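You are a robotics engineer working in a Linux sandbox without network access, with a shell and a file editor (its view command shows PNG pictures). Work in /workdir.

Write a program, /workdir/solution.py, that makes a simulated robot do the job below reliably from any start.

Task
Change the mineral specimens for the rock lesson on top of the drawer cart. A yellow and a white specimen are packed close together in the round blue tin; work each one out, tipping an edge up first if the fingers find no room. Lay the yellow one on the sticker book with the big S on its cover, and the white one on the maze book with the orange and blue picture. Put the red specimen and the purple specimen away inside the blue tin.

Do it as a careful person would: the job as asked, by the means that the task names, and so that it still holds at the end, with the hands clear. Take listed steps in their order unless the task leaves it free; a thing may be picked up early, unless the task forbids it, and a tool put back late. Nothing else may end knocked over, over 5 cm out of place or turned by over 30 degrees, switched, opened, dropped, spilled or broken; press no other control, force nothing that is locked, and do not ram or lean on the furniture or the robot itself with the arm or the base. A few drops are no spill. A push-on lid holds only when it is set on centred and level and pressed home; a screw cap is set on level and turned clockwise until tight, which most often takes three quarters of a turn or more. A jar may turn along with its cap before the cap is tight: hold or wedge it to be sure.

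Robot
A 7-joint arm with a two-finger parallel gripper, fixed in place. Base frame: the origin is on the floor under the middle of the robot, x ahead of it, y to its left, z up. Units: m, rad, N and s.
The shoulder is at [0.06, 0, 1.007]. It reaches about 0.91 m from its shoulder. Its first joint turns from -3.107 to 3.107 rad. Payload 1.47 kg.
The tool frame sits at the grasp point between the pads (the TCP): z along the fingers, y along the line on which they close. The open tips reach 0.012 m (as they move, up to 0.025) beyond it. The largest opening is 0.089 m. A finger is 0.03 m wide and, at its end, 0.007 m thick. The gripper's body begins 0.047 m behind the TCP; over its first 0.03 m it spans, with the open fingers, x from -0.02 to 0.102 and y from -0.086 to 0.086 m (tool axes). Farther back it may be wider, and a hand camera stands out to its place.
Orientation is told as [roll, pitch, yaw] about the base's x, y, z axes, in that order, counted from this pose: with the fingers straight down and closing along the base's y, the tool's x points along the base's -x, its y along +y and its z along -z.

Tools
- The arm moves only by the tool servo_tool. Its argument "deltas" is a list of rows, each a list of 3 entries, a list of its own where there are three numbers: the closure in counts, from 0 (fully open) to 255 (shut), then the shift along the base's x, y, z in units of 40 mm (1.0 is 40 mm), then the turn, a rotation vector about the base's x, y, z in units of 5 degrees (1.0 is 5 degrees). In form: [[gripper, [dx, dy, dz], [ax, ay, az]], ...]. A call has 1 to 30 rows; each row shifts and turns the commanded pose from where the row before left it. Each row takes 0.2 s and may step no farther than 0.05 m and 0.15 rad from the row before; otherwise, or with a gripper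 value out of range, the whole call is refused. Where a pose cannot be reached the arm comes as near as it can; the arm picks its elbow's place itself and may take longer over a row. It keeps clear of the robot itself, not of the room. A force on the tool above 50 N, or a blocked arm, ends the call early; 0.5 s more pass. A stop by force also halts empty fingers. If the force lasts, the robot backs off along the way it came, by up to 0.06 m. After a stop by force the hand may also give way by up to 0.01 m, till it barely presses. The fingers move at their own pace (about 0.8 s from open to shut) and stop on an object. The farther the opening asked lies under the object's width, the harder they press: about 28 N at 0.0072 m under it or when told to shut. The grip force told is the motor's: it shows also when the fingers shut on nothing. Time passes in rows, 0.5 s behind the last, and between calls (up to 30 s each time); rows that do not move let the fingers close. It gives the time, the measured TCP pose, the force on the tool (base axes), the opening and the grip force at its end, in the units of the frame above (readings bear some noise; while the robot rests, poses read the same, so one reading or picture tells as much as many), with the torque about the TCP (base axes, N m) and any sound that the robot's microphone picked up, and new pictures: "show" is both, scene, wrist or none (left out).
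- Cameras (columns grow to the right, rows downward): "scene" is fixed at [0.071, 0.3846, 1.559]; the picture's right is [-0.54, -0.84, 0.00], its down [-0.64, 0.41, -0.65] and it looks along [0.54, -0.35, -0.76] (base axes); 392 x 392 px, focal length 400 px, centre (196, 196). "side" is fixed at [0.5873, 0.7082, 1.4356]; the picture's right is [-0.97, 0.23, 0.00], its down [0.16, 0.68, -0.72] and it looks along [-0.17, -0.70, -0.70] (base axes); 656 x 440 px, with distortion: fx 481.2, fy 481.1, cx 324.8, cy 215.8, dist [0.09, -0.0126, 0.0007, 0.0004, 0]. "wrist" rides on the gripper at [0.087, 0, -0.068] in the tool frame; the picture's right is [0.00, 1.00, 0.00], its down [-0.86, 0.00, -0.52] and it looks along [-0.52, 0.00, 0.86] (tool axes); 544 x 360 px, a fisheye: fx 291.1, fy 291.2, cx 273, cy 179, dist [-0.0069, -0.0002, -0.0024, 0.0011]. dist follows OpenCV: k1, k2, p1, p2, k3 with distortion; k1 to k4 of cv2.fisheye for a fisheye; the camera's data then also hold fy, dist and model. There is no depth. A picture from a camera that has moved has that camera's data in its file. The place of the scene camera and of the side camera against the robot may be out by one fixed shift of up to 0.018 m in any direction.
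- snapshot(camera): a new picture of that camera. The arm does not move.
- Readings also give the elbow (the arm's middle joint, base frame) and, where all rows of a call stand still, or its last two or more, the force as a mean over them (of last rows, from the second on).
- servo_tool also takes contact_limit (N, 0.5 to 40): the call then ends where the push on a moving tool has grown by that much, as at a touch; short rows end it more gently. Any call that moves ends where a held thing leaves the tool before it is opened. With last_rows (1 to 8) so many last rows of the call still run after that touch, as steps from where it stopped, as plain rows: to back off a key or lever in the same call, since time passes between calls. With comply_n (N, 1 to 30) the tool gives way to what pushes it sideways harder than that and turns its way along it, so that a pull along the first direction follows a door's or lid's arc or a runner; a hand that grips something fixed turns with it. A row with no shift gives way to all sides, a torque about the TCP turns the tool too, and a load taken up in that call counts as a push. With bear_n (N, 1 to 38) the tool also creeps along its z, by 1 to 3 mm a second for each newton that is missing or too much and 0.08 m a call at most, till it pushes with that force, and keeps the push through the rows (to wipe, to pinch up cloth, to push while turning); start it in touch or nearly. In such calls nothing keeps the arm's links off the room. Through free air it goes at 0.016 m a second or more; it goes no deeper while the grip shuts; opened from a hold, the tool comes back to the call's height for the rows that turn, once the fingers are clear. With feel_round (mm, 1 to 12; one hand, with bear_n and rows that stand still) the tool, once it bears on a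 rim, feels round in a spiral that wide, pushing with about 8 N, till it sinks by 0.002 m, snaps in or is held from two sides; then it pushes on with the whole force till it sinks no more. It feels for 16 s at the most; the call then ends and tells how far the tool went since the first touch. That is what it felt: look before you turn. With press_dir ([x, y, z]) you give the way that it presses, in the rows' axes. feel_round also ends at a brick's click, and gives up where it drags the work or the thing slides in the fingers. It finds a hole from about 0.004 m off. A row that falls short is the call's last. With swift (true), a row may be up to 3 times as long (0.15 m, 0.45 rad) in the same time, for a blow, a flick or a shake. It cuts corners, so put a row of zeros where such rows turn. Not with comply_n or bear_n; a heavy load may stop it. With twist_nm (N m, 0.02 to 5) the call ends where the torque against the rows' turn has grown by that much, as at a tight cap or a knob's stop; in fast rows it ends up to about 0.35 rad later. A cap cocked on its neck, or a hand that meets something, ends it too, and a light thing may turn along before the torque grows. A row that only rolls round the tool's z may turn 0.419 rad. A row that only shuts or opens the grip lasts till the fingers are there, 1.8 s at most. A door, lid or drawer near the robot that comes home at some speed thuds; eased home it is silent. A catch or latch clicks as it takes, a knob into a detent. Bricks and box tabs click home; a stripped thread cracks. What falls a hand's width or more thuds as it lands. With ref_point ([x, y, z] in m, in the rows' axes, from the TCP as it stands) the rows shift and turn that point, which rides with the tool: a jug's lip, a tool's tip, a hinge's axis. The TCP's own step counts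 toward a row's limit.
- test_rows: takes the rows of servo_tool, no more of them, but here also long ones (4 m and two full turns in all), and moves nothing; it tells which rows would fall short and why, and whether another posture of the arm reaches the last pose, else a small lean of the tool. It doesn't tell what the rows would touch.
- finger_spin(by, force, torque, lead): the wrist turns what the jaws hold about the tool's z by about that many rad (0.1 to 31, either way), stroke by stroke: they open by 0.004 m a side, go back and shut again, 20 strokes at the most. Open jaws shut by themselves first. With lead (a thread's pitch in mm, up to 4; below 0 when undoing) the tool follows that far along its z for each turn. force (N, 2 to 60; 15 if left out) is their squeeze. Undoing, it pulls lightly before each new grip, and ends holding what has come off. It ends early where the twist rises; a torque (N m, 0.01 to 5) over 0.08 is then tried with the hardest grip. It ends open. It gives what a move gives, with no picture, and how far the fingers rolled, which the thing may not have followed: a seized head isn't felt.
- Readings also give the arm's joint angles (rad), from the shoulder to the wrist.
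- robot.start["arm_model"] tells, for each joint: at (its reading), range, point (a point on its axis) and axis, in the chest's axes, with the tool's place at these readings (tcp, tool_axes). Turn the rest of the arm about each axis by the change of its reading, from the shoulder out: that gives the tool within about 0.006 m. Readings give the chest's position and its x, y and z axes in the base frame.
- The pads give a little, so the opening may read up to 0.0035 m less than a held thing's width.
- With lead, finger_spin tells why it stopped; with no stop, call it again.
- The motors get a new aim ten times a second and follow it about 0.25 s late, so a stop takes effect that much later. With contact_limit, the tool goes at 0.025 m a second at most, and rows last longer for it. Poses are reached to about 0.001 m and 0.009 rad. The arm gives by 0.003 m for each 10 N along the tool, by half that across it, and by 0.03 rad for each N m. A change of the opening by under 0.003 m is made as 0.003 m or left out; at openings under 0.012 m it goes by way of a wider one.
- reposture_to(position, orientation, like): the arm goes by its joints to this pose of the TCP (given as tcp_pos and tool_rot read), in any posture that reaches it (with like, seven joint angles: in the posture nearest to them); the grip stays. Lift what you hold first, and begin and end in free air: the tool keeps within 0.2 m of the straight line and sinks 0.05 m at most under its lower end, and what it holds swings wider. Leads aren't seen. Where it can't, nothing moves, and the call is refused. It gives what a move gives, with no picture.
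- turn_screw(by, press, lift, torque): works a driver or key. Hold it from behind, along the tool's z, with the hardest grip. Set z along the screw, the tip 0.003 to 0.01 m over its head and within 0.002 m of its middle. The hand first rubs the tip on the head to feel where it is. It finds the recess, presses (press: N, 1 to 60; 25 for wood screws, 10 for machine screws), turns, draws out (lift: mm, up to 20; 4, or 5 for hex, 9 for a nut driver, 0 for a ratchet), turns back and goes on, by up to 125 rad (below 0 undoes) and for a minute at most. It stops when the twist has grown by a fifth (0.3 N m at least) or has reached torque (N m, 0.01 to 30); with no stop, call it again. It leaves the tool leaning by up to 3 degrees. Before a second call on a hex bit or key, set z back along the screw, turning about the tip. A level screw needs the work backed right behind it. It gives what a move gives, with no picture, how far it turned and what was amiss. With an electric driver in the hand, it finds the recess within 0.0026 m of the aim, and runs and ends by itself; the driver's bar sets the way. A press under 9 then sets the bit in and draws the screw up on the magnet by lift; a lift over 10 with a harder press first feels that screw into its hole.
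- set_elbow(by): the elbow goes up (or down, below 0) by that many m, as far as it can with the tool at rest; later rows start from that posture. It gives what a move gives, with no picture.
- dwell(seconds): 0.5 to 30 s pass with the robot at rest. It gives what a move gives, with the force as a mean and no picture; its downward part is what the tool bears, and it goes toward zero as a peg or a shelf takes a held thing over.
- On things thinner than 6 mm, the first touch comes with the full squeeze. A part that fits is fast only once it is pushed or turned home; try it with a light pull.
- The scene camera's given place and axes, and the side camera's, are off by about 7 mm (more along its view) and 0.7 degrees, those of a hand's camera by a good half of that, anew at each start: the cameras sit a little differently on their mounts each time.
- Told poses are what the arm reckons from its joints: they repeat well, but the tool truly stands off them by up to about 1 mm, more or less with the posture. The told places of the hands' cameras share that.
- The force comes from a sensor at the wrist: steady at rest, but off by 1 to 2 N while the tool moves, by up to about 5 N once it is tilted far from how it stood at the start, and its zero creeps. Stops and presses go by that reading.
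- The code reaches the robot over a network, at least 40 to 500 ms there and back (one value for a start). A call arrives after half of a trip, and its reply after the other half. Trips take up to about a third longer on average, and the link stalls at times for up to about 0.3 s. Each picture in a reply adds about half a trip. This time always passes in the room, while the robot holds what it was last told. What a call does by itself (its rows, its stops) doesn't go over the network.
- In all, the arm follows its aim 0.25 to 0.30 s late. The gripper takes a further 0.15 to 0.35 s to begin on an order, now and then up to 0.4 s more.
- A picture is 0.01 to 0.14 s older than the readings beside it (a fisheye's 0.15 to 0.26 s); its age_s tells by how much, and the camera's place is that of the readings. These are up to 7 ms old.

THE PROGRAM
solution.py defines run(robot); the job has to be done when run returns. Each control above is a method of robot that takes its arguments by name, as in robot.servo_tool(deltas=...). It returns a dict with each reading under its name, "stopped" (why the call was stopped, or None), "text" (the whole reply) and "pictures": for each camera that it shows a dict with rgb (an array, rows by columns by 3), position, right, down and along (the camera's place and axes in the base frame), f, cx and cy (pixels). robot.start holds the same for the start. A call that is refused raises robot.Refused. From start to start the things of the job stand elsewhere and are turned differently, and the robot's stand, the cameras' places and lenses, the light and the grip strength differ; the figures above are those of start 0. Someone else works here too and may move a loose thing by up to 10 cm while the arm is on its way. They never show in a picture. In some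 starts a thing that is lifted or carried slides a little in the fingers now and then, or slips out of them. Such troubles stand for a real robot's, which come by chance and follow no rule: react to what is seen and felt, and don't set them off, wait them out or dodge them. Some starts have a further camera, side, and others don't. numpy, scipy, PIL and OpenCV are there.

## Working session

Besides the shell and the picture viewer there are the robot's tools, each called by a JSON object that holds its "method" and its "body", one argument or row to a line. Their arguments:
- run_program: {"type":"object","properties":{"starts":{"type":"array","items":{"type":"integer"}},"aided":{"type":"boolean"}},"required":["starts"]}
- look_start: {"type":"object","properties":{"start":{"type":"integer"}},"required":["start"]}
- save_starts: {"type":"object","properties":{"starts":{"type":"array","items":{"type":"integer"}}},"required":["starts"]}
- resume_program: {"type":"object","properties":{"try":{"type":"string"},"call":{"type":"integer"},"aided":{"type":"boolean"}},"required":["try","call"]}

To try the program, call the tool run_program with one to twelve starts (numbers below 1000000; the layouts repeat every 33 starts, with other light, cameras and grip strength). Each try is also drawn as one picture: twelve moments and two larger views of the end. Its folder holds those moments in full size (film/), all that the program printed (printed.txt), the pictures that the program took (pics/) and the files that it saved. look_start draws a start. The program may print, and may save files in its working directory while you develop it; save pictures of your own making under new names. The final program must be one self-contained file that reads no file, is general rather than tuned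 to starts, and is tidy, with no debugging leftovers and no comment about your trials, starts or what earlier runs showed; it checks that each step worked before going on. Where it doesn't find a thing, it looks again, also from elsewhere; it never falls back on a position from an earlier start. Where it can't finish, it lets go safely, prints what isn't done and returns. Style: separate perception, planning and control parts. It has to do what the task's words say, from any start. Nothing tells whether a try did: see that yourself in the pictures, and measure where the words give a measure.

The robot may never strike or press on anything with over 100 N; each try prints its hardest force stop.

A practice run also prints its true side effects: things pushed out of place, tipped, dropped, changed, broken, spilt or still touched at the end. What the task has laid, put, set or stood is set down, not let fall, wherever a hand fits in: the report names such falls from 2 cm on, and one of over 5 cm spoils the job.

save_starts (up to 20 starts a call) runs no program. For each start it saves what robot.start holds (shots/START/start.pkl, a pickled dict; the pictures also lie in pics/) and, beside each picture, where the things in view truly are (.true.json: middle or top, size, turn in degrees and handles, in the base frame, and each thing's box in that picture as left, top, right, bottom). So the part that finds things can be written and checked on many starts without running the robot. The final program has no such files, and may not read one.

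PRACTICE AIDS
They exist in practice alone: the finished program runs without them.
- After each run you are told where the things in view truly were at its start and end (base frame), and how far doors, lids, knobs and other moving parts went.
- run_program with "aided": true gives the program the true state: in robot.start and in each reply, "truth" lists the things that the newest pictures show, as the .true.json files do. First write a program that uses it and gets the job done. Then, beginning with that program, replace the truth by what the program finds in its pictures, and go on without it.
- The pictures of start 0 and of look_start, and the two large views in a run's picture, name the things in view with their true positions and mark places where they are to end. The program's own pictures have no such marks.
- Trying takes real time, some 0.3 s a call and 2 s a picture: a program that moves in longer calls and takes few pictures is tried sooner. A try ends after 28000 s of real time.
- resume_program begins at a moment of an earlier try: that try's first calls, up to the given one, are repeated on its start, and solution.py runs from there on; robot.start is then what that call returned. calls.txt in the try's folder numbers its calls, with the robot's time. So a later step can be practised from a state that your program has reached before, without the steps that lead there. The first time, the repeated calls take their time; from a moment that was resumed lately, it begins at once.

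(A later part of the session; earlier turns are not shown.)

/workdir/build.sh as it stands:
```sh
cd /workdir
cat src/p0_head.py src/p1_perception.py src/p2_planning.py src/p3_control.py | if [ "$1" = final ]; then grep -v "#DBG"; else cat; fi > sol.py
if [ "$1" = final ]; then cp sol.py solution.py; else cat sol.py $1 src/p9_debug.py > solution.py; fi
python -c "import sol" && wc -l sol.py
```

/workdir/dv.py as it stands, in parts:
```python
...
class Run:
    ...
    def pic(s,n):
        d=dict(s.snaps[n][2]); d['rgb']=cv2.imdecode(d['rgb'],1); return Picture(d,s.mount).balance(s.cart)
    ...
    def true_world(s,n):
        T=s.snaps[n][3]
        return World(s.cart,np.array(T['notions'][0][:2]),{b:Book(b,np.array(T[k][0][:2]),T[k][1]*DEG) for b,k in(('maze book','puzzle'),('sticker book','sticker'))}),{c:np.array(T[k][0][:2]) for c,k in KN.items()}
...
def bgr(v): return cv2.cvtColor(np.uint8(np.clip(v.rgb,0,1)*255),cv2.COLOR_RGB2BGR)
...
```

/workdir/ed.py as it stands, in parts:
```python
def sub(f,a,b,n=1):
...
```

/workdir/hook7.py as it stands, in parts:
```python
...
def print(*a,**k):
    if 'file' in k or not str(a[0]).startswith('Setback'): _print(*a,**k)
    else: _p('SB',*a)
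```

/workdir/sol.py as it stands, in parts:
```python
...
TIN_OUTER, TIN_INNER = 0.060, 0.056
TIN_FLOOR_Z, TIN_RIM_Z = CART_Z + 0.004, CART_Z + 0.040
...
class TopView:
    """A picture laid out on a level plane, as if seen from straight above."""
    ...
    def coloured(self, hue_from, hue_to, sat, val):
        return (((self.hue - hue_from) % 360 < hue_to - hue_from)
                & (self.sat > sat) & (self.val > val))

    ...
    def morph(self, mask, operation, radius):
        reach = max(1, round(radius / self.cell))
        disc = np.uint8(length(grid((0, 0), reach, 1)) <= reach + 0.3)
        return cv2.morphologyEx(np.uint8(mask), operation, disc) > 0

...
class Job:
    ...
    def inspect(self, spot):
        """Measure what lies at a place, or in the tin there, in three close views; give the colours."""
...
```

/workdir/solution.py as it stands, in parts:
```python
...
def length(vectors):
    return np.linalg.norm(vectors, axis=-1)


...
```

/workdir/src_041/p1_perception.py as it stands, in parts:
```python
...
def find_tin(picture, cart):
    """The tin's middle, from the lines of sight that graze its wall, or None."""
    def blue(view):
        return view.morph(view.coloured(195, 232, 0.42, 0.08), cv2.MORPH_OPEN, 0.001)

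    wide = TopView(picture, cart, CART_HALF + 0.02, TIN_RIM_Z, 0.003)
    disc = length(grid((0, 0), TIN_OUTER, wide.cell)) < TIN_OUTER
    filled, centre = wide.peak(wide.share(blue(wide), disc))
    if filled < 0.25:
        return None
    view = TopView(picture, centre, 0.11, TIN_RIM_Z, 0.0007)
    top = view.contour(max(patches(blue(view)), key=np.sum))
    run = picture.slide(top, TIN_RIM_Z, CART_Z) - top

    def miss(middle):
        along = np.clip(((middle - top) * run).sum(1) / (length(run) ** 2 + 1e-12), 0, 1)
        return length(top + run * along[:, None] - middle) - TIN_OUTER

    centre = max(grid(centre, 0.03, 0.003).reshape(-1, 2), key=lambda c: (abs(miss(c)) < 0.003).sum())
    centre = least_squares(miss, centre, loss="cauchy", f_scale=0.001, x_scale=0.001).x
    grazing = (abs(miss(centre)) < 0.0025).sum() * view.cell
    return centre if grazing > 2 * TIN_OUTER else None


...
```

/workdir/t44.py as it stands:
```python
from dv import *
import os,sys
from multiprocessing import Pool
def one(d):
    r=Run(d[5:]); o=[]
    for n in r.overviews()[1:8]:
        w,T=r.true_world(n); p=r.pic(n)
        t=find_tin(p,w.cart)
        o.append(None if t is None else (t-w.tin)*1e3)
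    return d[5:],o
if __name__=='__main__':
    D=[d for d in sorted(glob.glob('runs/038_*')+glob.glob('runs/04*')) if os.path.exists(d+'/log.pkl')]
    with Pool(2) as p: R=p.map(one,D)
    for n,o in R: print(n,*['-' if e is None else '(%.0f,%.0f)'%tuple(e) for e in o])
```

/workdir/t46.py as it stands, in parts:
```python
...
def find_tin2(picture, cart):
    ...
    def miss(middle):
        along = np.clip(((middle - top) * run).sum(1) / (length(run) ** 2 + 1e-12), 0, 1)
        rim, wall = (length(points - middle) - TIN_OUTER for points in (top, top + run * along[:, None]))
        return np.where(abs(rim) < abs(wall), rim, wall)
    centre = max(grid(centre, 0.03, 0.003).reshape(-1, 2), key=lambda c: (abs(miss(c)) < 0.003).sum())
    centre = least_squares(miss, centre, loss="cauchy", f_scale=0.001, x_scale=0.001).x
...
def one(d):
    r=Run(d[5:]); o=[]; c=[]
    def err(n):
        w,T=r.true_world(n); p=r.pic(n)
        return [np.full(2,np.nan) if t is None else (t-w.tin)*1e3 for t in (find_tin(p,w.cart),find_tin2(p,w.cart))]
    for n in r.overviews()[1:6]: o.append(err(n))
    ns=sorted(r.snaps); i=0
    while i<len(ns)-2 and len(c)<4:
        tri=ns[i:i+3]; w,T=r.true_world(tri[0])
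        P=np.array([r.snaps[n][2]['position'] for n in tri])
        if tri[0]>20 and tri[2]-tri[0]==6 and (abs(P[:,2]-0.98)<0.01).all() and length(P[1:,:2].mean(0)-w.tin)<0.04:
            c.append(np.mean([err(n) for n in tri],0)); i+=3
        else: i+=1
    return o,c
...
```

```bash
cd /workdir && cat > t48.py <<'E'
from t46 import *
ims=[]
for d,n in (('041_start132',100),('041_start132',55),('041_start132',144),('041_start132',147)):
    r=Run(d); w,T=r.true_world(n); p=r.pic(n)
    print(n,{k:v for k,v in r.snaps[n][2].items() if k in('position','age_s')},p.gain)
    v=TopView(p,w.tin,0.11,TIN_RIM_Z,0.0007); m=v.morph(v.coloured(195,232,0.42,0.08),cv2.MORPH_OPEN,0.001)
    a=bgr(v); b=a.copy(); b[m]=(255,255,0)
    q=(w.tin-v.xy[0,0])/v.cell; cv2.circle(b,(int(q[1]),int(q[0])),int(TIN_OUTER/v.cell),(0,255,0),1)
    ims.append(np.vstack([a,b]))
cv2.imwrite('m.png',np.hstack(ims))
E
python t48.py; grep -v truth runs/041_start132/dbg.txt | cut -c1-120 | sed -n '/^97 /,/^110 /p'
```

```text
100 {'position': array([0.5675, 0.3357, 0.9794]), 'age_s': 0.211} [1.02591722 1.08232438 1.1160817 ]
55 {'position': array([0.4698, 0.2053, 0.9802]), 'age_s': 0.19} [0.98650091 1.04038298 1.06279207]
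144 {'position': array([ 0.5849, -0.0596,  0.98  ]), 'age_s': 0.209} [0.89038323 0.93202734 0.94317303]
147 {'position': array([0.5998, 0.11  , 0.9803]), 'age_s': 0.193} [1.00733802 1.05130912 1.05533134]
97 snap wrist
98 t 148.2 3 rows  [0.5663, 0.2877, 0.8806] [  0  26 -90] g 0 0.0884 0.1 [-0.1, 1.0, -0.4] J7 -1.515                    
99 t 149.1 1 rows  [0.5672, 0.2869, 0.8805] [  0  26 -90] g 0 0.0884 0.0 [0.1, 0.7, -0.3] J7 -1.513                     
100 snap wrist
  * merge_views [] -> Stone([0.5697 0.3674] z 0.7978) 8 8 12 13 14 13 12 12 3 3 2 4 9 8 8 8 5 4 6 7 7 6 6 0.0s
101 t 151.7 7 rows  [0.5972, 0.0486, 0.8893] [  0  17 -90] g 0 0.0884 0.0 [-0.3, 0.4, -0.3] J7 -1.778                   
102 t 152.7 1 rows  [0.5971, 0.0485, 0.8893] [  0  17 -90] g 0 0.0884 0.0 [-0.1, 0.6, -0.1] J7 -1.777                   
103 snap wrist
104 t 154.1 2 rows  [0.647, 0.0623, 0.9006] [  0   8 -90] g 0 0.0884 0.0 [-0.5, 0.2, -0.1] J7 -1.581                    
105 t 155.1 1 rows  [0.6465, 0.0631, 0.9008] [  0   8 -90] g 0 0.0884 0.0 [0.1, 0.3, -0.1] J7 -1.581                    
106 snap wrist
107 t 156.7 3 rows  [0.6484, 0.0362, 0.8818] [  0  26 -90] g 0 0.0884 0.1 [0.2, 0.9, 0.2] J7 -1.881                     
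108 t 157.7 1 rows  [0.648, 0.0348, 0.881] [  0  26 -90] g 0 0.0884 0.0 [0.1, 0.7, 0.0] J7 -1.883                       
109 snap wrist
  * plan_grasp ['red'] -> Grasp(Pose([0.5697 0.3674 0.791 ] yaw 25 lean 0) in 0 open 0.0553 w 0.0393 cost 0.08) 1.4s
  * plan_placing ['red', 'tin'] -> Pose([0.6754 0.1221 0.795 ] yaw 25 lean 6) 0.3s
  * in_the_way ['red'] -> None 0.3s
110 t 162.3 2 rows  [0.648, 0.0348, 0.8809] [  0  26 -90] g 96 0.0555 0.1 [0.0, 0.4, -0.1] J7 -1.883                    
```

View /workdir/m.png

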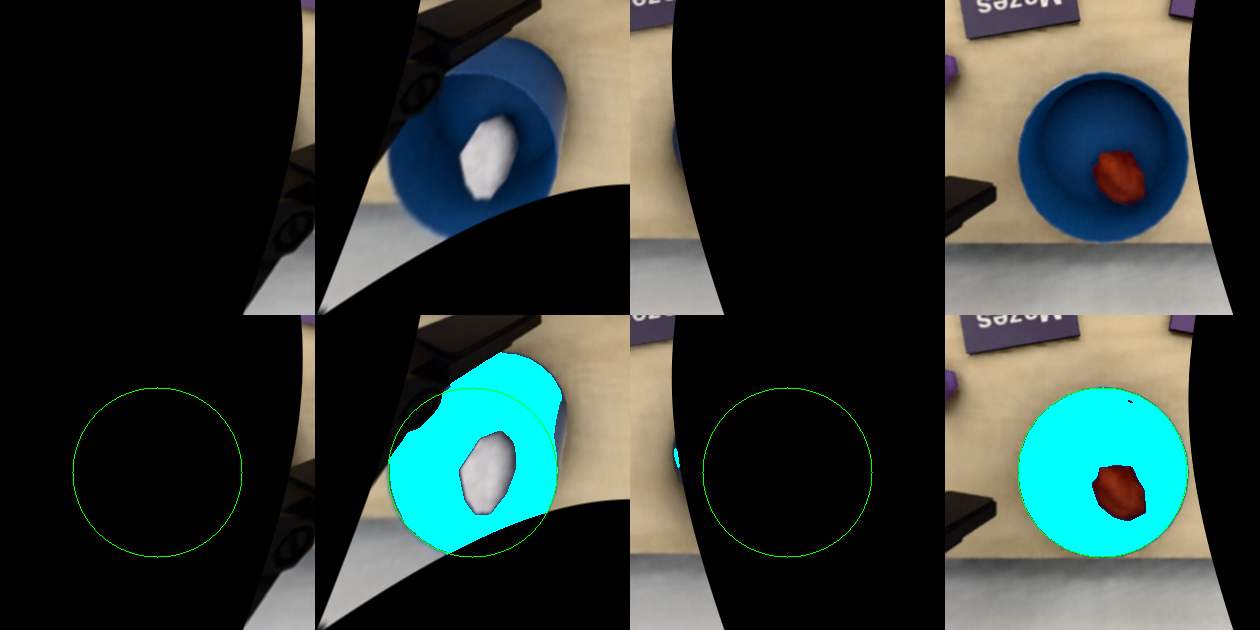

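```bash
cd /workdir && sed -i 's/length(P\[1:,:2\].mean(0)-w.tin)<0.04/(length(P[:,:2]-w.tin)<0.075).all()/' t46.py && timeout 500 python t46.py && python - <<'E'
from ed import *
import inspect,ed
print(inspect.getsource(ed))
E
```

```text
overview 170 none [0 0] mean [[0.82, 0.1], [-1.81, -0.01]] p50/90/max [[3.3, 14.2, 18.5], [2.9, 3.9, 5.2]]
close 128 none [0 0] mean [[0.51, 0.23], [0.5, 0.22]] p50/90/max [[1.0, 1.7, 2.4], [1.0, 1.7, 2.4]]
def sub(f,a,b,n=1):
    p='/workdir/src/'+{0:'p0_head.py',1:'p1_perception.py',2:'p2_planning.py',3:'p3_control.py',9:'p9_debug.py'}[f]
    s=open(p).read()
    if isinstance(a,tuple):
        i=s.index(a[0]); j=s.index(a[1],i) if a[1] else len(s); s=s[:i]+b+s[j:]
    else:
        assert s.count(a)==n,(s.count(a),a); s=s.replace(a,b)
    open(p,'w').write(s)
```

```bash
cd /workdir && python - <<'E'
from ed import *
sub(1,'''        return length(top + run * along[:, None] - middle) - TIN_OUTER
''','''        rim, wall = (length(points - middle) - TIN_OUTER for points in (top, top + run * along[:, None]))
        return np.where(abs(rim) < abs(wall), rim, wall)
''')
sub(1,'''from the lines of sight that graze its wall, or None."""''','''from the lines of sight that graze its rim or its wall, or None."""''')
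s=open('src/p1_perception.py').read().replace('trial','guess'); open('src/p1_perception.py','w').write(s)
E
sh build.sh final; awk 'length>110' solution.py; grep -n -c DBG src/p[0-3]*.py; timeout 300 python t44.py | tail -4; tail -15 solution.py; md5sum solution.py
```

```text
1351 sol.py
src/p0_head.py:0
src/p1_perception.py:0
src/p2_planning.py:0
src/p3_control.py:0
041_start137 (-1,1) (-1,1) (-0,1) (-0,2) (-0,1) (-0,2) (-0,1)
041_start138 (-2,1) (-1,-2) (-1,-2) (-1,-2) (-1,-2) (-1,-3) (-1,-3)
041_start143 (-2,-1) (-2,-1) (-2,-0) (-2,-1) (-3,-1) (-3,-1) (-3,-1)
041_start144 (-0,-3) (-0,-3) (0,-3) (-0,-3) (-1,-3) (-0,2) (1,-3)
            self.histories[colour].attempts += 1
            self.survey()


def run(robot):
    job = Job(robot)
    try:
        job.work()
    except Exception as trouble:
        print(f"Stopped: {trouble}.")
        job.stand_clear()
    for colour in job.undone():
        print(f"Not done: the {colour} specimen is not at the {GOALS[colour]}.")
    if not job.undone():
        print("All four specimens are in their places.")
efff8b6a365f3bf1978a25cda6fad983  solution.py
```

{"method": "run_program", "body": {
  "starts": [145,147,148,149,150,151],
  "aided": false
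}}

```text
start 145: the program ran to its end; ended at 479 s after 293 calls; force stops 0; side effects: none; picture: runs/042_start145/film.png
truly, at the start (base frame, m): pyrite specimen middle [0.522, 0.119, 0.805], turned 180.0 degrees; sticker book middle [0.371, 0.318, 0.793], turned -169.0 degrees; quartz specimen middle [0.574, 0.12, 0.808], turned 180.0 degrees; puzzle book middle [0.39, 0.039, 0.792], turned -15.0 degrees; jasper specimen middle [0.426, 0.159, 0.801], turned 4.0 degrees; notions tin middle [0.55, 0.119, 0.81], turned 180.0 degrees; amethyst specimen middle [0.609, 0.014, 0.803], turned 97.0 degrees; cart crayon drawer middle [0.458, 0.165, 0.704], slid to 0.0 (shut 0.0, open 0.23)
truly, at the end (base frame, m): pyrite specimen middle [0.37, 0.32, 0.807], turned -94.0 degrees; sticker book middle [0.371, 0.318, 0.793], turned -169.0 degrees; quartz specimen middle [0.386, 0.049, 0.809], turned 147.0 degrees; puzzle book middle [0.385, 0.046, 0.792], turned -14.0 degrees; jasper specimen middle [0.577, 0.124, 0.805], turned 19.0 degrees; notions tin middle [0.55, 0.118, 0.81], turned -180.0 degrees; amethyst specimen middle [0.533, 0.131, 0.807], turned 91.0 degrees
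truly, parts that move: cart crayon drawer slides from 0 (shut) to 230 (open) mm: 0 at the start, 0 to 0 on the way, 0 at the end; cart pencil drawer slides from 0 (shut) to 230 (open) mm: 0 at the start, 0 to 0 on the way, 0 at the end; cart marker drawer slides from 0 (shut) to 230 (open) mm: 0 at the start, 0 to 0 on the way, 0 at the end; copier copy key slides from 0 (shut) to 3 (open) mm: -0 at the start, -0 to -0 on the way, -0 at the end; cart letter drawer slides from 0 (shut) to 230 (open) mm: 0 at the start, 0 to 0 on the way, 0 at the end; copier power key slides from 0 (shut) to 3 (open) mm: -0 at the start, -0 to -0 on the way, -0 at the end; cart counter drawer slides from 0 (shut) to 230 (open) mm: 0 at the start, 0 to 0 on the way, 0 at the end
Setback: the yellow specimen slipped out of the fingers.
Setback: the white specimen slipped out of the fingers.
All four specimens are in their places.

start 147: the program ran to its end; ended at 301 s after 213 calls; force stops 0; side effects: none; picture: runs/042_start147/film.png
truly, at the start (base frame, m): pyrite specimen middle [0.49, 0.17, 0.805], turned 180.0 degrees; sticker book middle [0.372, 0.29, 0.793], turned -82.0 degrees; quartz specimen middle [0.541, 0.171, 0.808], turned 180.0 degrees; puzzle book middle [0.372, 0.105, 0.792], turned -96.0 degrees; jasper specimen middle [0.594, 0.338, 0.801], turned 94.0 degrees; notions tin middle [0.517, 0.17, 0.81], turned 180.0 degrees; amethyst specimen middle [0.576, 0.032, 0.803], turned 61.0 degrees
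truly, at the end (base frame, m): pyrite specimen middle [0.37, 0.289, 0.807], turned 180.0 degrees; sticker book middle [0.372, 0.29, 0.793], turned -82.0 degrees; quartz specimen middle [0.373, 0.107, 0.809], turned -177.0 degrees; puzzle book middle [0.372, 0.105, 0.792], turned -96.0 degrees; jasper specimen middle [0.546, 0.164, 0.805], turned 178.0 degrees; notions tin middle [0.517, 0.17, 0.81], turned 180.0 degrees; amethyst specimen middle [0.495, 0.159, 0.807], turned -35.0 degrees
truly, parts that move: cart crayon drawer slides from 0 (shut) to 230 (open) mm: 0 at the start, 0 to 0 on the way, 0 at the end; cart pencil drawer slides from 0 (shut) to 230 (open) mm: 0 at the start, 0 to 0 on the way, 0 at the end; cart marker drawer slides from 0 (shut) to 230 (open) mm: 0 at the start, 0 to 0 on the way, 0 at the end; cart letter drawer slides from 0 (shut) to 230 (open) mm: 0 at the start, 0 to 0 on the way, 0 at the end; copier power key slides from 0 (shut) to 3 (open) mm: -0 at the start, -0 to -0 on the way, -0 at the end
Setback: the fingers did not come upon the red specimen.
All four specimens are in their places.

start 148: the program ran to its end; ended at 257 s after 182 calls; force stops 0; side effects: none; picture: runs/042_start148/film.png
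truly, at the start (base frame, m): pyrite specimen middle [0.522, 0.142, 0.805], turned 180.0 degrees; sticker book middle [0.378, 0.237, 0.793], turned 65.0 degrees; quartz specimen middle [0.574, 0.143, 0.808], turned 180.0 degrees; puzzle book middle [0.393, 0.024, 0.792], turned -9.0 degrees; jasper specimen middle [0.543, 0.343, 0.801], turned 176.0 degrees; notions tin middle [0.55, 0.142, 0.81], turned 180.0 degrees; amethyst specimen middle [0.617, 0.019, 0.803], turned -65.0 degrees; crayon middle [0.398, 0.308, 0.695], turned -4.0 degrees; crayon middle [0.397, 0.277, 0.695], turned 1.0 degrees; crayon middle [0.401, 0.246, 0.695], turned 6.0 degrees; cart crayon drawer middle [0.458, 0.165, 0.704], slid to 0.0 (shut 0.0, open 0.23); crayon middle [0.395, 0.149, 0.695], turned 2.0 degrees; crayon middle [0.399, 0.087, 0.695], turned 0.0 degrees
truly, at the end (base frame, m): pyrite specimen middle [0.378, 0.24, 0.807], turned 180.0 degrees; sticker book middle [0.378, 0.237, 0.793], turned 65.0 degrees; quartz specimen middle [0.393, 0.026, 0.809], turned 170.0 degrees; puzzle book middle [0.393, 0.024, 0.792], turned -9.0 degrees; jasper specimen middle [0.578, 0.137, 0.805], turned 179.0 degrees; notions tin middle [0.55, 0.142, 0.81], turned 180.0 degrees; amethyst specimen middle [0.531, 0.145, 0.807], turned -80.0 degrees
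truly, parts that move: cart crayon drawer slides from 0 (shut) to 230 (open) mm: 0 at the start, 0 to 0 on the way, 0 at the end; cart pencil drawer slides from 0 (shut) to 230 (open) mm: 0 at the start, 0 to 0 on the way, 0 at the end; cart marker drawer slides from 0 (shut) to 230 (open) mm: 0 at the start, 0 to 0 on the way, 0 at the end
All four specimens are in their places.

start 149: the program ran to its end; ended at 338 s after 241 calls; force stops 0; side effects: none; picture: runs/042_start149/film.png
truly, at the start (base frame, m): pyrite specimen middle [0.534, 0.17, 0.805], turned 180.0 degrees; sticker book middle [0.425, 0.325, 0.793], turned -11.0 degrees; quartz specimen middle [0.585, 0.171, 0.808], turned 180.0 degrees; puzzle book middle [0.416, 0.105, 0.792], turned -96.0 degrees; jasper specimen middle [0.654, 0.344, 0.801], turned -17.0 degrees; notions tin middle [0.561, 0.17, 0.81], turned 180.0 degrees; amethyst specimen middle [0.611, -0.028, 0.803], turned 82.0 degrees
truly, at the end (base frame, m): pyrite specimen middle [0.417, 0.333, 0.807], turned 151.0 degrees; sticker book middle [0.423, 0.328, 0.793], turned -11.0 degrees; quartz specimen middle [0.419, 0.106, 0.809], turned -179.0 degrees; puzzle book middle [0.416, 0.105, 0.792], turned -96.0 degrees; jasper specimen middle [0.588, 0.175, 0.805], turned 17.0 degrees; notions tin middle [0.562, 0.17, 0.81], turned 180.0 degrees; amethyst specimen middle [0.541, 0.184, 0.807], turned 96.0 degrees
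truly, parts that move: cart crayon drawer slides from 0 (shut) to 230 (open) mm: 0 at the start, 0 to 0 on the way, 0 at the end; cart pencil drawer slides from 0 (shut) to 230 (open) mm: 0 at the start, 0 to 0 on the way, 0 at the end; cart marker drawer slides from 0 (shut) to 230 (open) mm: 0 at the start, 0 to 0 on the way, 0 at the end; cart letter drawer slides from 0 (shut) to 230 (open) mm: 0 at the start, 0 to 0 on the way, 0 at the end; copier copy key slides from 0 (shut) to 3 (open) mm: -0 at the start, -0 to -0 on the way, -0 at the end
Setback: the yellow specimen slipped out of the fingers.
All four specimens are in their places.

start 150: the program ran to its end; ended at 310 s after 211 calls; force stops 0; side effects: none; picture: runs/042_start150/film.png
truly, at the start (base frame, m): pyrite specimen middle [0.573, 0.174, 0.805], turned 180.0 degrees; sticker book middle [0.424, 0.244, 0.793], turned 57.0 degrees; quartz specimen middle [0.624, 0.175, 0.808], turned 180.0 degrees; puzzle book middle [0.593, -0.021, 0.792], turned -56.0 degrees; jasper specimen middle [0.601, 0.289, 0.801], turned 98.0 degrees; notions tin middle [0.6, 0.174, 0.81], turned 180.0 degrees; amethyst specimen middle [0.458, 0.006, 0.803], turned 166.0 degrees; cart crayon drawer middle [0.508, 0.115, 0.704], slid to 0.0 (shut 0.0, open 0.23)
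truly, at the end (base frame, m): pyrite specimen middle [0.422, 0.244, 0.807], turned 180.0 degrees; sticker book middle [0.424, 0.244, 0.793], turned 57.0 degrees; quartz specimen middle [0.596, -0.022, 0.809], turned 166.0 degrees; puzzle book middle [0.593, -0.021, 0.792], turned -56.0 degrees; jasper specimen middle [0.627, 0.169, 0.805], turned 178.0 degrees; notions tin middle [0.6, 0.174, 0.81], turned 180.0 degrees; amethyst specimen middle [0.575, 0.181, 0.807], turned 170.0 degrees
truly, parts that move: cart crayon drawer slides from 0 (shut) to 230 (open) mm: 0 at the start, 0 to 0 on the way, 0 at the end; cart pencil drawer slides from 0 (shut) to 230 (open) mm: 0 at the start, 0 to 0 on the way, 0 at the end; cart marker drawer slides from 0 (shut) to 230 (open) mm: 0 at the start, 0 to 0 on the way, 0 at the end; cart letter drawer slides from 0 (shut) to 230 (open) mm: 0 at the start, 0 to 0 on the way, 0 at the end; copier power key slides from 0 (shut) to 3 (open) mm: -0 at the start, -0 to -0 on the way, -0 at the end; copier copy key slides from 0 (shut) to 3 (open) mm: -0 at the start, -0 to -0 on the way, -0 at the end
Setback: the fingers did not come upon the red specimen.
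All four specimens are in their places.

start 151: the program ran to its end; ended at 265 s after 184 calls; force stops 0; side effects: none; picture: runs/042_start151/film.png
truly, at the start (base frame, m): pyrite specimen middle [0.539, 0.17, 0.805], turned 180.0 degrees; sticker book middle [0.504, 0.326, 0.793], turned 167.0 degrees; quartz specimen middle [0.59, 0.171, 0.808], turned 180.0 degrees; puzzle book middle [0.421, 0.105, 0.792], turned -96.0 degrees; jasper specimen middle [0.62, 0.331, 0.801], turned 28.0 degrees; notions tin middle [0.566, 0.17, 0.81], turned 180.0 degrees; amethyst specimen middle [0.535, -0.002, 0.803], turned -74.0 degrees; pocket paint case middle [0.453, -0.275, 0.814], turned -90.0 degrees; pencil box middle [0.598, -0.29, 0.829], turned -90.0 degrees; copier copy key middle [0.443, -0.468, 0.901], slid to -0.0 (shut 0.0, open 0.003); copier power key middle [0.538, -0.468, 0.901], slid to -0.0 (shut 0.0, open 0.003)
truly, at the end (base frame, m): pyrite specimen middle [0.502, 0.327, 0.807], turned 180.0 degrees; sticker book middle [0.504, 0.326, 0.793], turned 167.0 degrees; quartz specimen middle [0.423, 0.105, 0.809], turned 180.0 degrees; puzzle book middle [0.421, 0.105, 0.792], turned -96.0 degrees; jasper specimen middle [0.595, 0.177, 0.805], turned 23.0 degrees; notions tin middle [0.568, 0.17, 0.81], turned -180.0 degrees; amethyst specimen middle [0.544, 0.176, 0.807], turned -75.0 degrees
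truly, parts that move: copier copy key slides from 0 (shut) to 3 (open) mm: -0 at the start, -0 to -0 on the way, -0 at the end; copier power key slides from 0 (shut) to 3 (open) mm: -0 at the start, -0 to -0 on the way, -0 at the end; cart crayon drawer slides from 0 (shut) to 230 (open) mm: 0 at the start, 0 to 0 on the way, 0 at the end; cart pencil drawer slides from 0 (shut) to 230 (open) mm: 0 at the start, 0 to 0 on the way, 0 at the end; cart marker drawer slides from 0 (shut) to 230 (open) mm: 0 at the start, 0 to 0 on the way, 0 at the end; cart letter drawer slides from 0 (shut) to 230 (open) mm: 0 at the start, 0 to 0 on the way, 0 at the end
All four specimens are in their places.
```

{"method": "run_program", "body": {
  "starts": [20,21,22,23,24,25,26,27,28,29,30,31],
  "aided": false
}}

```text
start 20: the program ran to its end; ended at 317 s after 187 calls; force stops 0; side effects: none; picture: runs/043_start20/film.png
truly, at the start (base frame, m): pyrite specimen middle [0.572, 0.14, 0.805], turned 180.0 degrees; sticker book middle [0.426, 0.233, 0.793], turned -175.0 degrees; quartz specimen middle [0.624, 0.141, 0.808], turned -180.0 degrees; puzzle book middle [0.488, 0.013, 0.792], turned -92.0 degrees; jasper specimen middle [0.589, 0.301, 0.801], turned -164.0 degrees; notions tin middle [0.6, 0.139, 0.81], turned 180.0 degrees; amethyst specimen middle [0.643, 0.006, 0.803], turned 79.0 degrees; pocket paint case middle [0.453, -0.275, 0.814], turned -90.0 degrees; pencil box middle [0.598, -0.29, 0.829], turned -90.0 degrees; cart crayon drawer middle [0.508, 0.165, 0.704], slid to 0.0 (shut 0.0, open 0.23)
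truly, at the end (base frame, m): pyrite specimen middle [0.424, 0.236, 0.807], turned -178.0 degrees; sticker book middle [0.426, 0.233, 0.793], turned -175.0 degrees; quartz specimen middle [0.491, 0.015, 0.809], turned 170.0 degrees; puzzle book middle [0.488, 0.013, 0.792], turned -92.0 degrees; jasper specimen middle [0.63, 0.14, 0.805], turned -168.0 degrees; notions tin middle [0.6, 0.139, 0.81], turned -180.0 degrees; amethyst specimen middle [0.583, 0.123, 0.807], turned -5.0 degrees
truly, parts that move: cart crayon drawer slides from 0 (shut) to 230 (open) mm: 0 at the start, 0 to 0 on the way, 0 at the end; cart pencil drawer slides from 0 (shut) to 230 (open) mm: 0 at the start, 0 to 0 on the way, 0 at the end; cart marker drawer slides from 0 (shut) to 230 (open) mm: 0 at the start, 0 to 0 on the way, 0 at the end; copier copy key slides from 0 (shut) to 3 (open) mm: -0 at the start, -0 to -0 on the way, -0 at the end; copier power key slides from 0 (shut) to 3 (open) mm: -0 at the start, -0 to -0 on the way, -0 at the end; cart letter drawer slides from 0 (shut) to 230 (open) mm: 0 at the start, 0 to 0 on the way, 0 at the end
All four specimens are in their places.

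start 21: the program ran to its end; ended at 308 s after 212 calls; force stops 0; side effects: none; picture: runs/043_start21/film.png
truly, at the start (base frame, m): pyrite specimen middle [0.572, 0.15, 0.805], turned 180.0 degrees; sticker book middle [0.455, 0.27, 0.793], turned -82.0 degrees; quartz specimen middle [0.624, 0.151, 0.808], turned 180.0 degrees; puzzle book middle [0.435, 0.133, 0.792], turned 93.0 degrees; jasper specimen middle [0.469, 0.416, 0.801], turned -37.0 degrees; notions tin middle [0.6, 0.15, 0.81], turned 180.0 degrees; amethyst specimen middle [0.666, 0.03, 0.803], turned 97.0 degrees; crayon middle [0.449, 0.137, 0.695], turned 0.0 degrees; crayon middle [0.445, 0.199, 0.695], turned 2.0 degrees; crayon middle [0.449, 0.234, 0.695], turned -6.0 degrees; cart crayon drawer middle [0.508, 0.215, 0.704], slid to 0.0 (shut 0.0, open 0.23); pocket paint case middle [0.453, -0.225, 0.814], turned -90.0 degrees
truly, at the end (base frame, m): pyrite specimen middle [0.452, 0.271, 0.807], turned 180.0 degrees; sticker book middle [0.455, 0.27, 0.793], turned -82.0 degrees; quartz specimen middle [0.436, 0.135, 0.809], turned -178.0 degrees; puzzle book middle [0.435, 0.133, 0.792], turned 93.0 degrees; jasper specimen middle [0.625, 0.16, 0.805], turned 29.0 degrees; notions tin middle [0.6, 0.15, 0.81], turned -180.0 degrees; amethyst specimen middle [0.583, 0.133, 0.807], turned -11.0 degrees
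truly, parts that move: cart crayon drawer slides from 0 (shut) to 230 (open) mm: 0 at the start, 0 to 0 on the way, 0 at the end; cart pencil drawer slides from 0 (shut) to 230 (open) mm: 0 at the start, 0 to 0 on the way, 0 at the end; cart marker drawer slides from 0 (shut) to 230 (open) mm: 0 at the start, 0 to 0 on the way, 0 at the end; copier power key slides from 0 (shut) to 3 (open) mm: -0 at the start, -0 to -0 on the way, -0 at the end; copier copy key slides from 0 (shut) to 3 (open) mm: -0 at the start, -0 to -0 on the way, -0 at the end
Setback: the fingers did not come upon the red specimen.
All four specimens are in their places.

start 22: the program ran to its end; ended at 334 s after 227 calls; force stops 0; side effects: none; picture: runs/043_start22/film.png
truly, at the start (base frame, m): pyrite specimen middle [0.573, 0.264, 0.805], turned 180.0 degrees; sticker book middle [0.413, 0.344, 0.793], turned 90.0 degrees; quartz specimen middle [0.624, 0.265, 0.808], turned 180.0 degrees; puzzle book middle [0.463, 0.058, 0.792], turned 33.0 degrees; jasper specimen middle [0.579, 0.364, 0.801], turned 100.0 degrees; notions tin middle [0.6, 0.264, 0.81], turned 180.0 degrees; amethyst specimen middle [0.632, 0.13, 0.803], turned 76.0 degrees; cart crayon drawer middle [0.508, 0.215, 0.704], slid to 0.0 (shut 0.0, open 0.23)
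truly, at the end (base frame, m): pyrite specimen middle [0.412, 0.344, 0.807], turned 180.0 degrees; sticker book middle [0.413, 0.344, 0.793], turned 90.0 degrees; quartz specimen middle [0.465, 0.06, 0.809], turned 175.0 degrees; puzzle book middle [0.463, 0.058, 0.792], turned 33.0 degrees; jasper specimen middle [0.629, 0.264, 0.805], turned -174.0 degrees; notions tin middle [0.6, 0.264, 0.81], turned 180.0 degrees; amethyst specimen middle [0.58, 0.282, 0.807], turned -87.0 degrees
truly, parts that move: cart crayon drawer slides from 0 (shut) to 230 (open) mm: 0 at the start, 0 to 0 on the way, 0 at the end; cart pencil drawer slides from 0 (shut) to 230 (open) mm: 0 at the start, 0 to 0 on the way, 0 at the end; cart marker drawer slides from 0 (shut) to 230 (open) mm: 0 at the start, 0 to 0 on the way, 0 at the end; copier power key slides from 0 (shut) to 3 (open) mm: -0 at the start, -0 to -0 on the way, -0 at the end; cart letter drawer slides from 0 (shut) to 230 (open) mm: 0 at the start, 0 to 0 on the way, 0 at the end; copier copy key slides from 0 (shut) to 3 (open) mm: -0 at the start, -0 to -0 on the way, -0 at the end
Setback: the fingers rode up a sloping flank of the white specimen.
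All four specimens are in their places.

start 23: the program ran to its end; ended at 261 s after 185 calls; force stops 0; side effects: none; picture: runs/043_start23/film.png
truly, at the start (base frame, m): pyrite specimen middle [0.622, 0.114, 0.805], turned 180.0 degrees; sticker book middle [0.499, 0.292, 0.793], turned -132.0 degrees; quartz specimen middle [0.674, 0.115, 0.808], turned 180.0 degrees; puzzle book middle [0.484, 0.008, 0.792], turned 168.0 degrees; jasper specimen middle [0.489, 0.155, 0.801], turned -34.0 degrees; notions tin middle [0.65, 0.114, 0.81], turned 180.0 degrees; amethyst specimen middle [0.717, -0.013, 0.803], turned -61.0 degrees; pocket paint case middle [0.503, -0.275, 0.814], turned -90.0 degrees; copier copy key middle [0.493, -0.468, 0.901], slid to -0.0 (shut 0.0, open 0.003)
truly, at the end (base frame, m): pyrite specimen middle [0.495, 0.295, 0.807], turned 180.0 degrees; sticker book middle [0.499, 0.292, 0.793], turned -132.0 degrees; quartz specimen middle [0.485, 0.007, 0.809], turned 170.0 degrees; puzzle book middle [0.484, 0.008, 0.792], turned 168.0 degrees; jasper specimen middle [0.675, 0.121, 0.805], turned 35.0 degrees; notions tin middle [0.65, 0.114, 0.81], turned 180.0 degrees; amethyst specimen middle [0.633, 0.115, 0.807], turned -67.0 degrees
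truly, parts that move: copier copy key slides from 0 (shut) to 3 (open) mm: -0 at the start, -0 to -0 on the way, -0 at the end; cart crayon drawer slides from 0 (shut) to 230 (open) mm: 0 at the start, 0 to 0 on the way, 0 at the end; cart pencil drawer slides from 0 (shut) to 230 (open) mm: 0 at the start, 0 to 0 on the way, 0 at the end
All four specimens are in their places.

start 24: the program ran to its end; ended at 289 s after 183 calls; force stops 0; side effects: none; picture: runs/043_start24/film.png
truly, at the start (base frame, m): pyrite specimen middle [0.615, 0.221, 0.805], turned 180.0 degrees; sticker book middle [0.441, 0.326, 0.793], turned 105.0 degrees; quartz specimen middle [0.667, 0.222, 0.808], turned -180.0 degrees; puzzle book middle [0.467, 0.157, 0.792], turned -111.0 degrees; jasper specimen middle [0.621, 0.416, 0.801], turned -153.0 degrees; notions tin middle [0.643, 0.22, 0.81], turned 180.0 degrees; amethyst specimen middle [0.463, 0.056, 0.803], turned 86.0 degrees; pocket paint case middle [0.453, -0.225, 0.814], turned -90.0 degrees; pencil box middle [0.598, -0.24, 0.829], turned -90.0 degrees; cart crayon drawer middle [0.508, 0.215, 0.704], slid to 0.0 (shut 0.0, open 0.23)
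truly, at the end (base frame, m): pyrite specimen middle [0.44, 0.326, 0.807], turned -178.0 degrees; sticker book middle [0.441, 0.326, 0.793], turned 105.0 degrees; quartz specimen middle [0.468, 0.155, 0.809], turned 179.0 degrees; puzzle book middle [0.467, 0.157, 0.792], turned -111.0 degrees; jasper specimen middle [0.67, 0.214, 0.805], turned 178.0 degrees; notions tin middle [0.643, 0.22, 0.81], turned 180.0 degrees; amethyst specimen middle [0.618, 0.221, 0.807], turned 120.0 degrees
truly, parts that move: cart crayon drawer slides from 0 (shut) to 230 (open) mm: 0 at the start, 0 to 0 on the way, 0 at the end; cart pencil drawer slides from 0 (shut) to 230 (open) mm: 0 at the start, 0 to 0 on the way, 0 at the end; cart marker drawer slides from 0 (shut) to 230 (open) mm: 0 at the start, 0 to 0 on the way, 0 at the end; cart letter drawer slides from 0 (shut) to 230 (open) mm: 0 at the start, 0 to 0 on the way, 0 at the end; copier copy key slides from 0 (shut) to 3 (open) mm: -0 at the start, -0 to -0 on the way, -0 at the end; copier power key slides from 0 (shut) to 3 (open) mm: -0 at the start, -0 to -0 on the way, -0 at the end
All four specimens are in their places.

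start 25: the program ran to its end; ended at 337 s after 212 calls; force stops 0; side effects: none; picture: runs/043_start25/film.png
truly, at the start (base frame, m): pyrite specimen middle [0.522, 0.187, 0.805], turned 180.0 degrees; sticker book middle [0.381, 0.299, 0.793], turned -73.0 degrees; quartz specimen middle [0.574, 0.188, 0.808], turned -180.0 degrees; puzzle book middle [0.405, 0.121, 0.792], turned -96.0 degrees; jasper specimen middle [0.57, 0.367, 0.801], turned 70.0 degrees; notions tin middle [0.55, 0.186, 0.81], turned 180.0 degrees; amethyst specimen middle [0.343, 0.013, 0.803], turned -125.0 degrees; pocket paint case middle [0.403, -0.225, 0.814], turned -90.0 degrees; pencil box middle [0.548, -0.24, 0.829], turned -90.0 degrees; cart crayon drawer middle [0.458, 0.215, 0.704], slid to 0.0 (shut 0.0, open 0.23)
truly, at the end (base frame, m): pyrite specimen middle [0.38, 0.298, 0.807], turned 180.0 degrees; sticker book middle [0.381, 0.299, 0.793], turned -73.0 degrees; quartz specimen middle [0.408, 0.122, 0.809], turned -179.0 degrees; puzzle book middle [0.405, 0.121, 0.792], turned -96.0 degrees; jasper specimen middle [0.574, 0.19, 0.805], turned 79.0 degrees; notions tin middle [0.55, 0.186, 0.81], turned 180.0 degrees; amethyst specimen middle [0.532, 0.166, 0.807], turned 170.0 degrees
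truly, parts that move: cart crayon drawer slides from 0 (shut) to 230 (open) mm: 0 at the start, 0 to 0 on the way, 0 at the end; cart pencil drawer slides from 0 (shut) to 230 (open) mm: 0 at the start, 0 to 0 on the way, 0 at the end; cart marker drawer slides from 0 (shut) to 230 (open) mm: 0 at the start, 0 to 0 on the way, 0 at the end; cart letter drawer slides from 0 (shut) to 230 (open) mm: 0 at the start, 0 to 0 on the way, 0 at the end; copier copy key slides from 0 (shut) to 3 (open) mm: -0 at the start, -0 to -0 on the way, -0 at the end; copier power key slides from 0 (shut) to 3 (open) mm: -0 at the start, -0 to -0 on the way, -0 at the end
Setback: the fingers did not come upon the purple specimen.
All four specimens are in their places.

start 26: the program ran to its end; ended at 356 s after 186 calls; force stops 0; side effects: none; picture: runs/043_start26/film.png
truly, at the start (base frame, m): pyrite specimen middle [0.485, 0.121, 0.805], turned 180.0 degrees; sticker book middle [0.368, 0.24, 0.793], turned -82.0 degrees; quartz specimen middle [0.537, 0.121, 0.808], turned 180.0 degrees; puzzle book middle [0.368, 0.055, 0.792], turned -96.0 degrees; jasper specimen middle [0.536, 0.302, 0.801], turned 43.0 degrees; notions tin middle [0.513, 0.12, 0.81], turned 180.0 degrees; amethyst specimen middle [0.568, 0.025, 0.803], turned 6.0 degrees
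truly, at the end (base frame, m): pyrite specimen middle [0.366, 0.242, 0.807], turned 180.0 degrees; sticker book middle [0.368, 0.24, 0.793], turned -82.0 degrees; quartz specimen middle [0.371, 0.056, 0.809], turned 175.0 degrees; puzzle book middle [0.368, 0.055, 0.792], turned -96.0 degrees; jasper specimen middle [0.538, 0.128, 0.805], turned 33.0 degrees; notions tin middle [0.513, 0.12, 0.81], turned 180.0 degrees; amethyst specimen middle [0.492, 0.121, 0.807], turned 6.0 degrees
truly, parts that move: cart crayon drawer slides from 0 (shut) to 230 (open) mm: 0 at the start, 0 to 0 on the way, 0 at the end; cart pencil drawer slides from 0 (shut) to 230 (open) mm: 0 at the start, 0 to 0 on the way, 0 at the end; cart marker drawer slides from 0 (shut) to 230 (open) mm: 0 at the start, 0 to 0 on the way, 0 at the end; cart letter drawer slides from 0 (shut) to 230 (open) mm: 0 at the start, 0 to 0 on the way, 0 at the end
All four specimens are in their places.

start 27: the program ran to its end; ended at 579 s after 347 calls; force stops 0; side effects: none; picture: runs/043_start27/film.png
truly, at the start (base frame, m): pyrite specimen middle [0.523, 0.207, 0.805], turned 180.0 degrees; sticker book middle [0.382, 0.303, 0.793], turned -94.0 degrees; quartz specimen middle [0.574, 0.208, 0.808], turned 180.0 degrees; puzzle book middle [0.405, 0.107, 0.792], turned -7.0 degrees; jasper specimen middle [0.604, 0.314, 0.801], turned -170.0 degrees; notions tin middle [0.55, 0.207, 0.81], turned 180.0 degrees; amethyst specimen middle [0.573, 0.101, 0.803], turned 132.0 degrees
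truly, at the end (base frame, m): pyrite specimen middle [0.373, 0.294, 0.807], turned 56.0 degrees; sticker book middle [0.371, 0.294, 0.793], turned -99.0 degrees; quartz specimen middle [0.405, 0.11, 0.809], turned 169.0 degrees; puzzle book middle [0.405, 0.107, 0.792], turned -7.0 degrees; jasper specimen middle [0.585, 0.21, 0.803], turned -152.0 degrees; notions tin middle [0.557, 0.208, 0.81], turned -180.0 degrees; amethyst specimen middle [0.534, 0.208, 0.807], turned 118.0 degrees
truly, parts that move: cart crayon drawer slides from 0 (shut) to 230 (open) mm: 0 at the start, 0 to 0 on the way, 0 at the end; cart pencil drawer slides from 0 (shut) to 230 (open) mm: 0 at the start, 0 to 0 on the way, 0 at the end; cart marker drawer slides from 0 (shut) to 230 (open) mm: 0 at the start, 0 to 0 on the way, 0 at the end; cart letter drawer slides from 0 (shut) to 230 (open) mm: 0 at the start, 0 to 0 on the way, 0 at the end
Setback: the yellow specimen slipped out of the fingers.
Setback: the fingers did not come upon the white specimen.
Setback: the white specimen slipped out of the fingers.
Setback: the red specimen slipped out of the fingers.
All four specimens are in their places.

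start 28: the program ran to its end; ended at 293 s after 184 calls; force stops 0; side effects: none; picture: runs/043_start28/film.png
truly, at the start (base frame, m): pyrite specimen middle [0.573, 0.18, 0.805], turned 180.0 degrees; sticker book middle [0.411, 0.284, 0.793], turned -17.0 degrees; quartz specimen middle [0.624, 0.181, 0.808], turned 180.0 degrees; puzzle book middle [0.424, 0.12, 0.792], turned -89.0 degrees; jasper specimen middle [0.396, 0.422, 0.801], turned 155.0 degrees; notions tin middle [0.6, 0.18, 0.81], turned 180.0 degrees; amethyst specimen middle [0.546, 0.073, 0.803], turned 45.0 degrees; pocket paint case middle [0.453, -0.225, 0.814], turned -90.0 degrees; copier copy key middle [0.443, -0.418, 0.901], slid to -0.0 (shut 0.0, open 0.003); pencil box middle [0.598, -0.24, 0.829], turned -90.0 degrees; copier power key middle [0.538, -0.418, 0.901], slid to -0.0 (shut 0.0, open 0.003)
truly, at the end (base frame, m): pyrite specimen middle [0.407, 0.286, 0.807], turned 180.0 degrees; sticker book middle [0.411, 0.284, 0.793], turned -17.0 degrees; quartz specimen middle [0.427, 0.12, 0.809], turned -180.0 degrees; puzzle book middle [0.424, 0.12, 0.792], turned -89.0 degrees; jasper specimen middle [0.629, 0.181, 0.805], turned -171.0 degrees; notions tin middle [0.6, 0.18, 0.81], turned -180.0 degrees; amethyst specimen middle [0.583, 0.197, 0.807], turned 75.0 degrees
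truly, parts that move: copier copy key slides from 0 (shut) to 3 (open) mm: -0 at the start, -0 to -0 on the way, -0 at the end; copier power key slides from 0 (shut) to 3 (open) mm: -0 at the start, -0 to -0 on the way, -0 at the end; cart crayon drawer slides from 0 (shut) to 230 (open) mm: 0 at the start, 0 to 0 on the way, 0 at the end; cart pencil drawer slides from 0 (shut) to 230 (open) mm: 0 at the start, 0 to 0 on the way, 0 at the end; cart marker drawer slides from 0 (shut) to 230 (open) mm: 0 at the start, 0 to 0 on the way, 0 at the end; cart letter drawer slides from 0 (shut) to 230 (open) mm: 0 at the start, 0 to 0 on the way, 0 at the end
All four specimens are in their places.

start 29: the program ran to its end; ended at 401 s after 276 calls; force stops 0; side effects: none; picture: runs/043_start29/film.png
truly, at the start (base frame, m): pyrite specimen middle [0.523, 0.176, 0.805], turned 180.0 degrees; sticker book middle [0.388, 0.273, 0.793], turned -104.0 degrees; quartz specimen middle [0.574, 0.177, 0.808], turned 180.0 degrees; puzzle book middle [0.409, 0.027, 0.792], turned 105.0 degrees; jasper specimen middle [0.56, 0.283, 0.801], turned 156.0 degrees; notions tin middle [0.55, 0.176, 0.81], turned 180.0 degrees; amethyst specimen middle [0.547, -0.016, 0.803], turned -122.0 degrees
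truly, at the end (base frame, m): pyrite specimen middle [0.384, 0.275, 0.807], turned 180.0 degrees; sticker book middle [0.388, 0.273, 0.793], turned -104.0 degrees; quartz specimen middle [0.41, 0.029, 0.809], turned 169.0 degrees; puzzle book middle [0.409, 0.027, 0.792], turned 105.0 degrees; jasper specimen middle [0.579, 0.173, 0.805], turned -177.0 degrees; notions tin middle [0.55, 0.176, 0.81], turned -180.0 degrees; amethyst specimen middle [0.534, 0.194, 0.807], turned -118.0 degrees
truly, parts that move: cart crayon drawer slides from 0 (shut) to 230 (open) mm: 0 at the start, 0 to 0 on the way, 0 at the end; cart pencil drawer slides from 0 (shut) to 230 (open) mm: 0 at the start, 0 to 0 on the way, 0 at the end; cart marker drawer slides from 0 (shut) to 230 (open) mm: 0 at the start, 0 to 0 on the way, 0 at the end; cart letter drawer slides from 0 (shut) to 230 (open) mm: 0 at the start, 0 to 0 on the way, 0 at the end; copier power key slides from 0 (shut) to 3 (open) mm: -0 at the start, -0 to -0 on the way, -0 at the end
Setback: the fingers met something beside the red specimen.
Setback: the red specimen slipped out of the fingers.
All four specimens are in their places.

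start 30: the program ran to its end; ended at 317 s after 187 calls; force stops 0; side effects: none; picture: runs/043_start30/film.png
truly, at the start (base frame, m): pyrite specimen middle [0.622, 0.056, 0.805], turned 180.0 degrees; sticker book middle [0.479, 0.214, 0.793], turned 171.0 degrees; quartz specimen middle [0.674, 0.057, 0.808], turned 180.0 degrees; puzzle book middle [0.486, -0.052, 0.792], turned 73.0 degrees; jasper specimen middle [0.646, 0.32, 0.801], turned -177.0 degrees; notions tin middle [0.65, 0.056, 0.81], turned 180.0 degrees; amethyst specimen middle [0.514, 0.052, 0.803], turned -92.0 degrees; pocket paint case middle [0.503, -0.325, 0.814], turned -90.0 degrees; pencil box middle [0.648, -0.34, 0.829], turned -90.0 degrees; cart crayon drawer middle [0.558, 0.115, 0.704], slid to 0.0 (shut 0.0, open 0.23)
truly, at the end (base frame, m): pyrite specimen middle [0.476, 0.214, 0.807], turned 180.0 degrees; sticker book middle [0.479, 0.214, 0.793], turned 171.0 degrees; quartz specimen middle [0.486, -0.051, 0.809], turned 164.0 degrees; puzzle book middle [0.486, -0.052, 0.792], turned 73.0 degrees; jasper specimen middle [0.677, 0.053, 0.805], turned 180.0 degrees; notions tin middle [0.65, 0.056, 0.81], turned 180.0 degrees; amethyst specimen middle [0.629, 0.066, 0.807], turned -91.0 degrees
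truly, parts that move: cart crayon drawer slides from 0 (shut) to 230 (open) mm: 0 at the start, 0 to 0 on the way, 0 at the end; cart pencil drawer slides from 0 (shut) to 230 (open) mm: 0 at the start, 0 to 0 on the way, 0 at the end; copier copy key slides from 0 (shut) to 3 (open) mm: -0 at the start, -0 to -0 on the way, -0 at the end; copier power key slides from 0 (shut) to 3 (open) mm: -0 at the start, -0 to -0 on the way, -0 at the end; cart marker drawer slides from 0 (shut) to 230 (open) mm: 0 at the start, 0 to 0 on the way, 0 at the end; cart letter drawer slides from 0 (shut) to 230 (open) mm: 0 at the start, 0 to 0 on the way, 0 at the end
All four specimens are in their places.

start 31: the program ran to its end; ended at 301 s after 211 calls; force stops 0; side effects: none; picture: runs/043_start31/film.png
truly, at the start (base frame, m): pyrite specimen middle [0.572, 0.205, 0.805], turned 180.0 degrees; sticker book middle [0.416, 0.284, 0.793], turned -95.0 degrees; quartz specimen middle [0.624, 0.206, 0.808], turned -180.0 degrees; puzzle book middle [0.41, 0.098, 0.792], turned -86.0 degrees; jasper specimen middle [0.657, 0.351, 0.801], turned -73.0 degrees; notions tin middle [0.6, 0.204, 0.81], turned 180.0 degrees; amethyst specimen middle [0.52, -0.023, 0.803], turned -174.0 degrees
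truly, at the end (base frame, m): pyrite specimen middle [0.415, 0.288, 0.807], turned -177.0 degrees; sticker book middle [0.416, 0.284, 0.793], turned -95.0 degrees; quartz specimen middle [0.41, 0.099, 0.809], turned -180.0 degrees; puzzle book middle [0.41, 0.098, 0.792], turned -86.0 degrees; jasper specimen middle [0.627, 0.213, 0.805], turned 29.0 degrees; notions tin middle [0.601, 0.204, 0.81], turned 180.0 degrees; amethyst specimen middle [0.579, 0.193, 0.807], turned 150.0 degrees
truly, parts that move: cart crayon drawer slides from 0 (shut) to 230 (open) mm: 0 at the start, 0 to 0 on the way, 0 at the end; cart pencil drawer slides from 0 (shut) to 230 (open) mm: 0 at the start, 0 to 0 on the way, 0 at the end; cart marker drawer slides from 0 (shut) to 230 (open) mm: 0 at the start, 0 to 0 on the way, 0 at the end; cart letter drawer slides from 0 (shut) to 230 (open) mm: 0 at the start, 0 to 0 on the way, 0 at the end; copier copy key slides from 0 (shut) to 3 (open) mm: -0 at the start, -0 to -0 on the way, -0 at the end; copier power key slides from 0 (shut) to 3 (open) mm: -0 at the start, -0 to -0 on the way, -0 at the end
Setback: the fingers did not come upon the red specimen.
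All four specimens are in their places.
```

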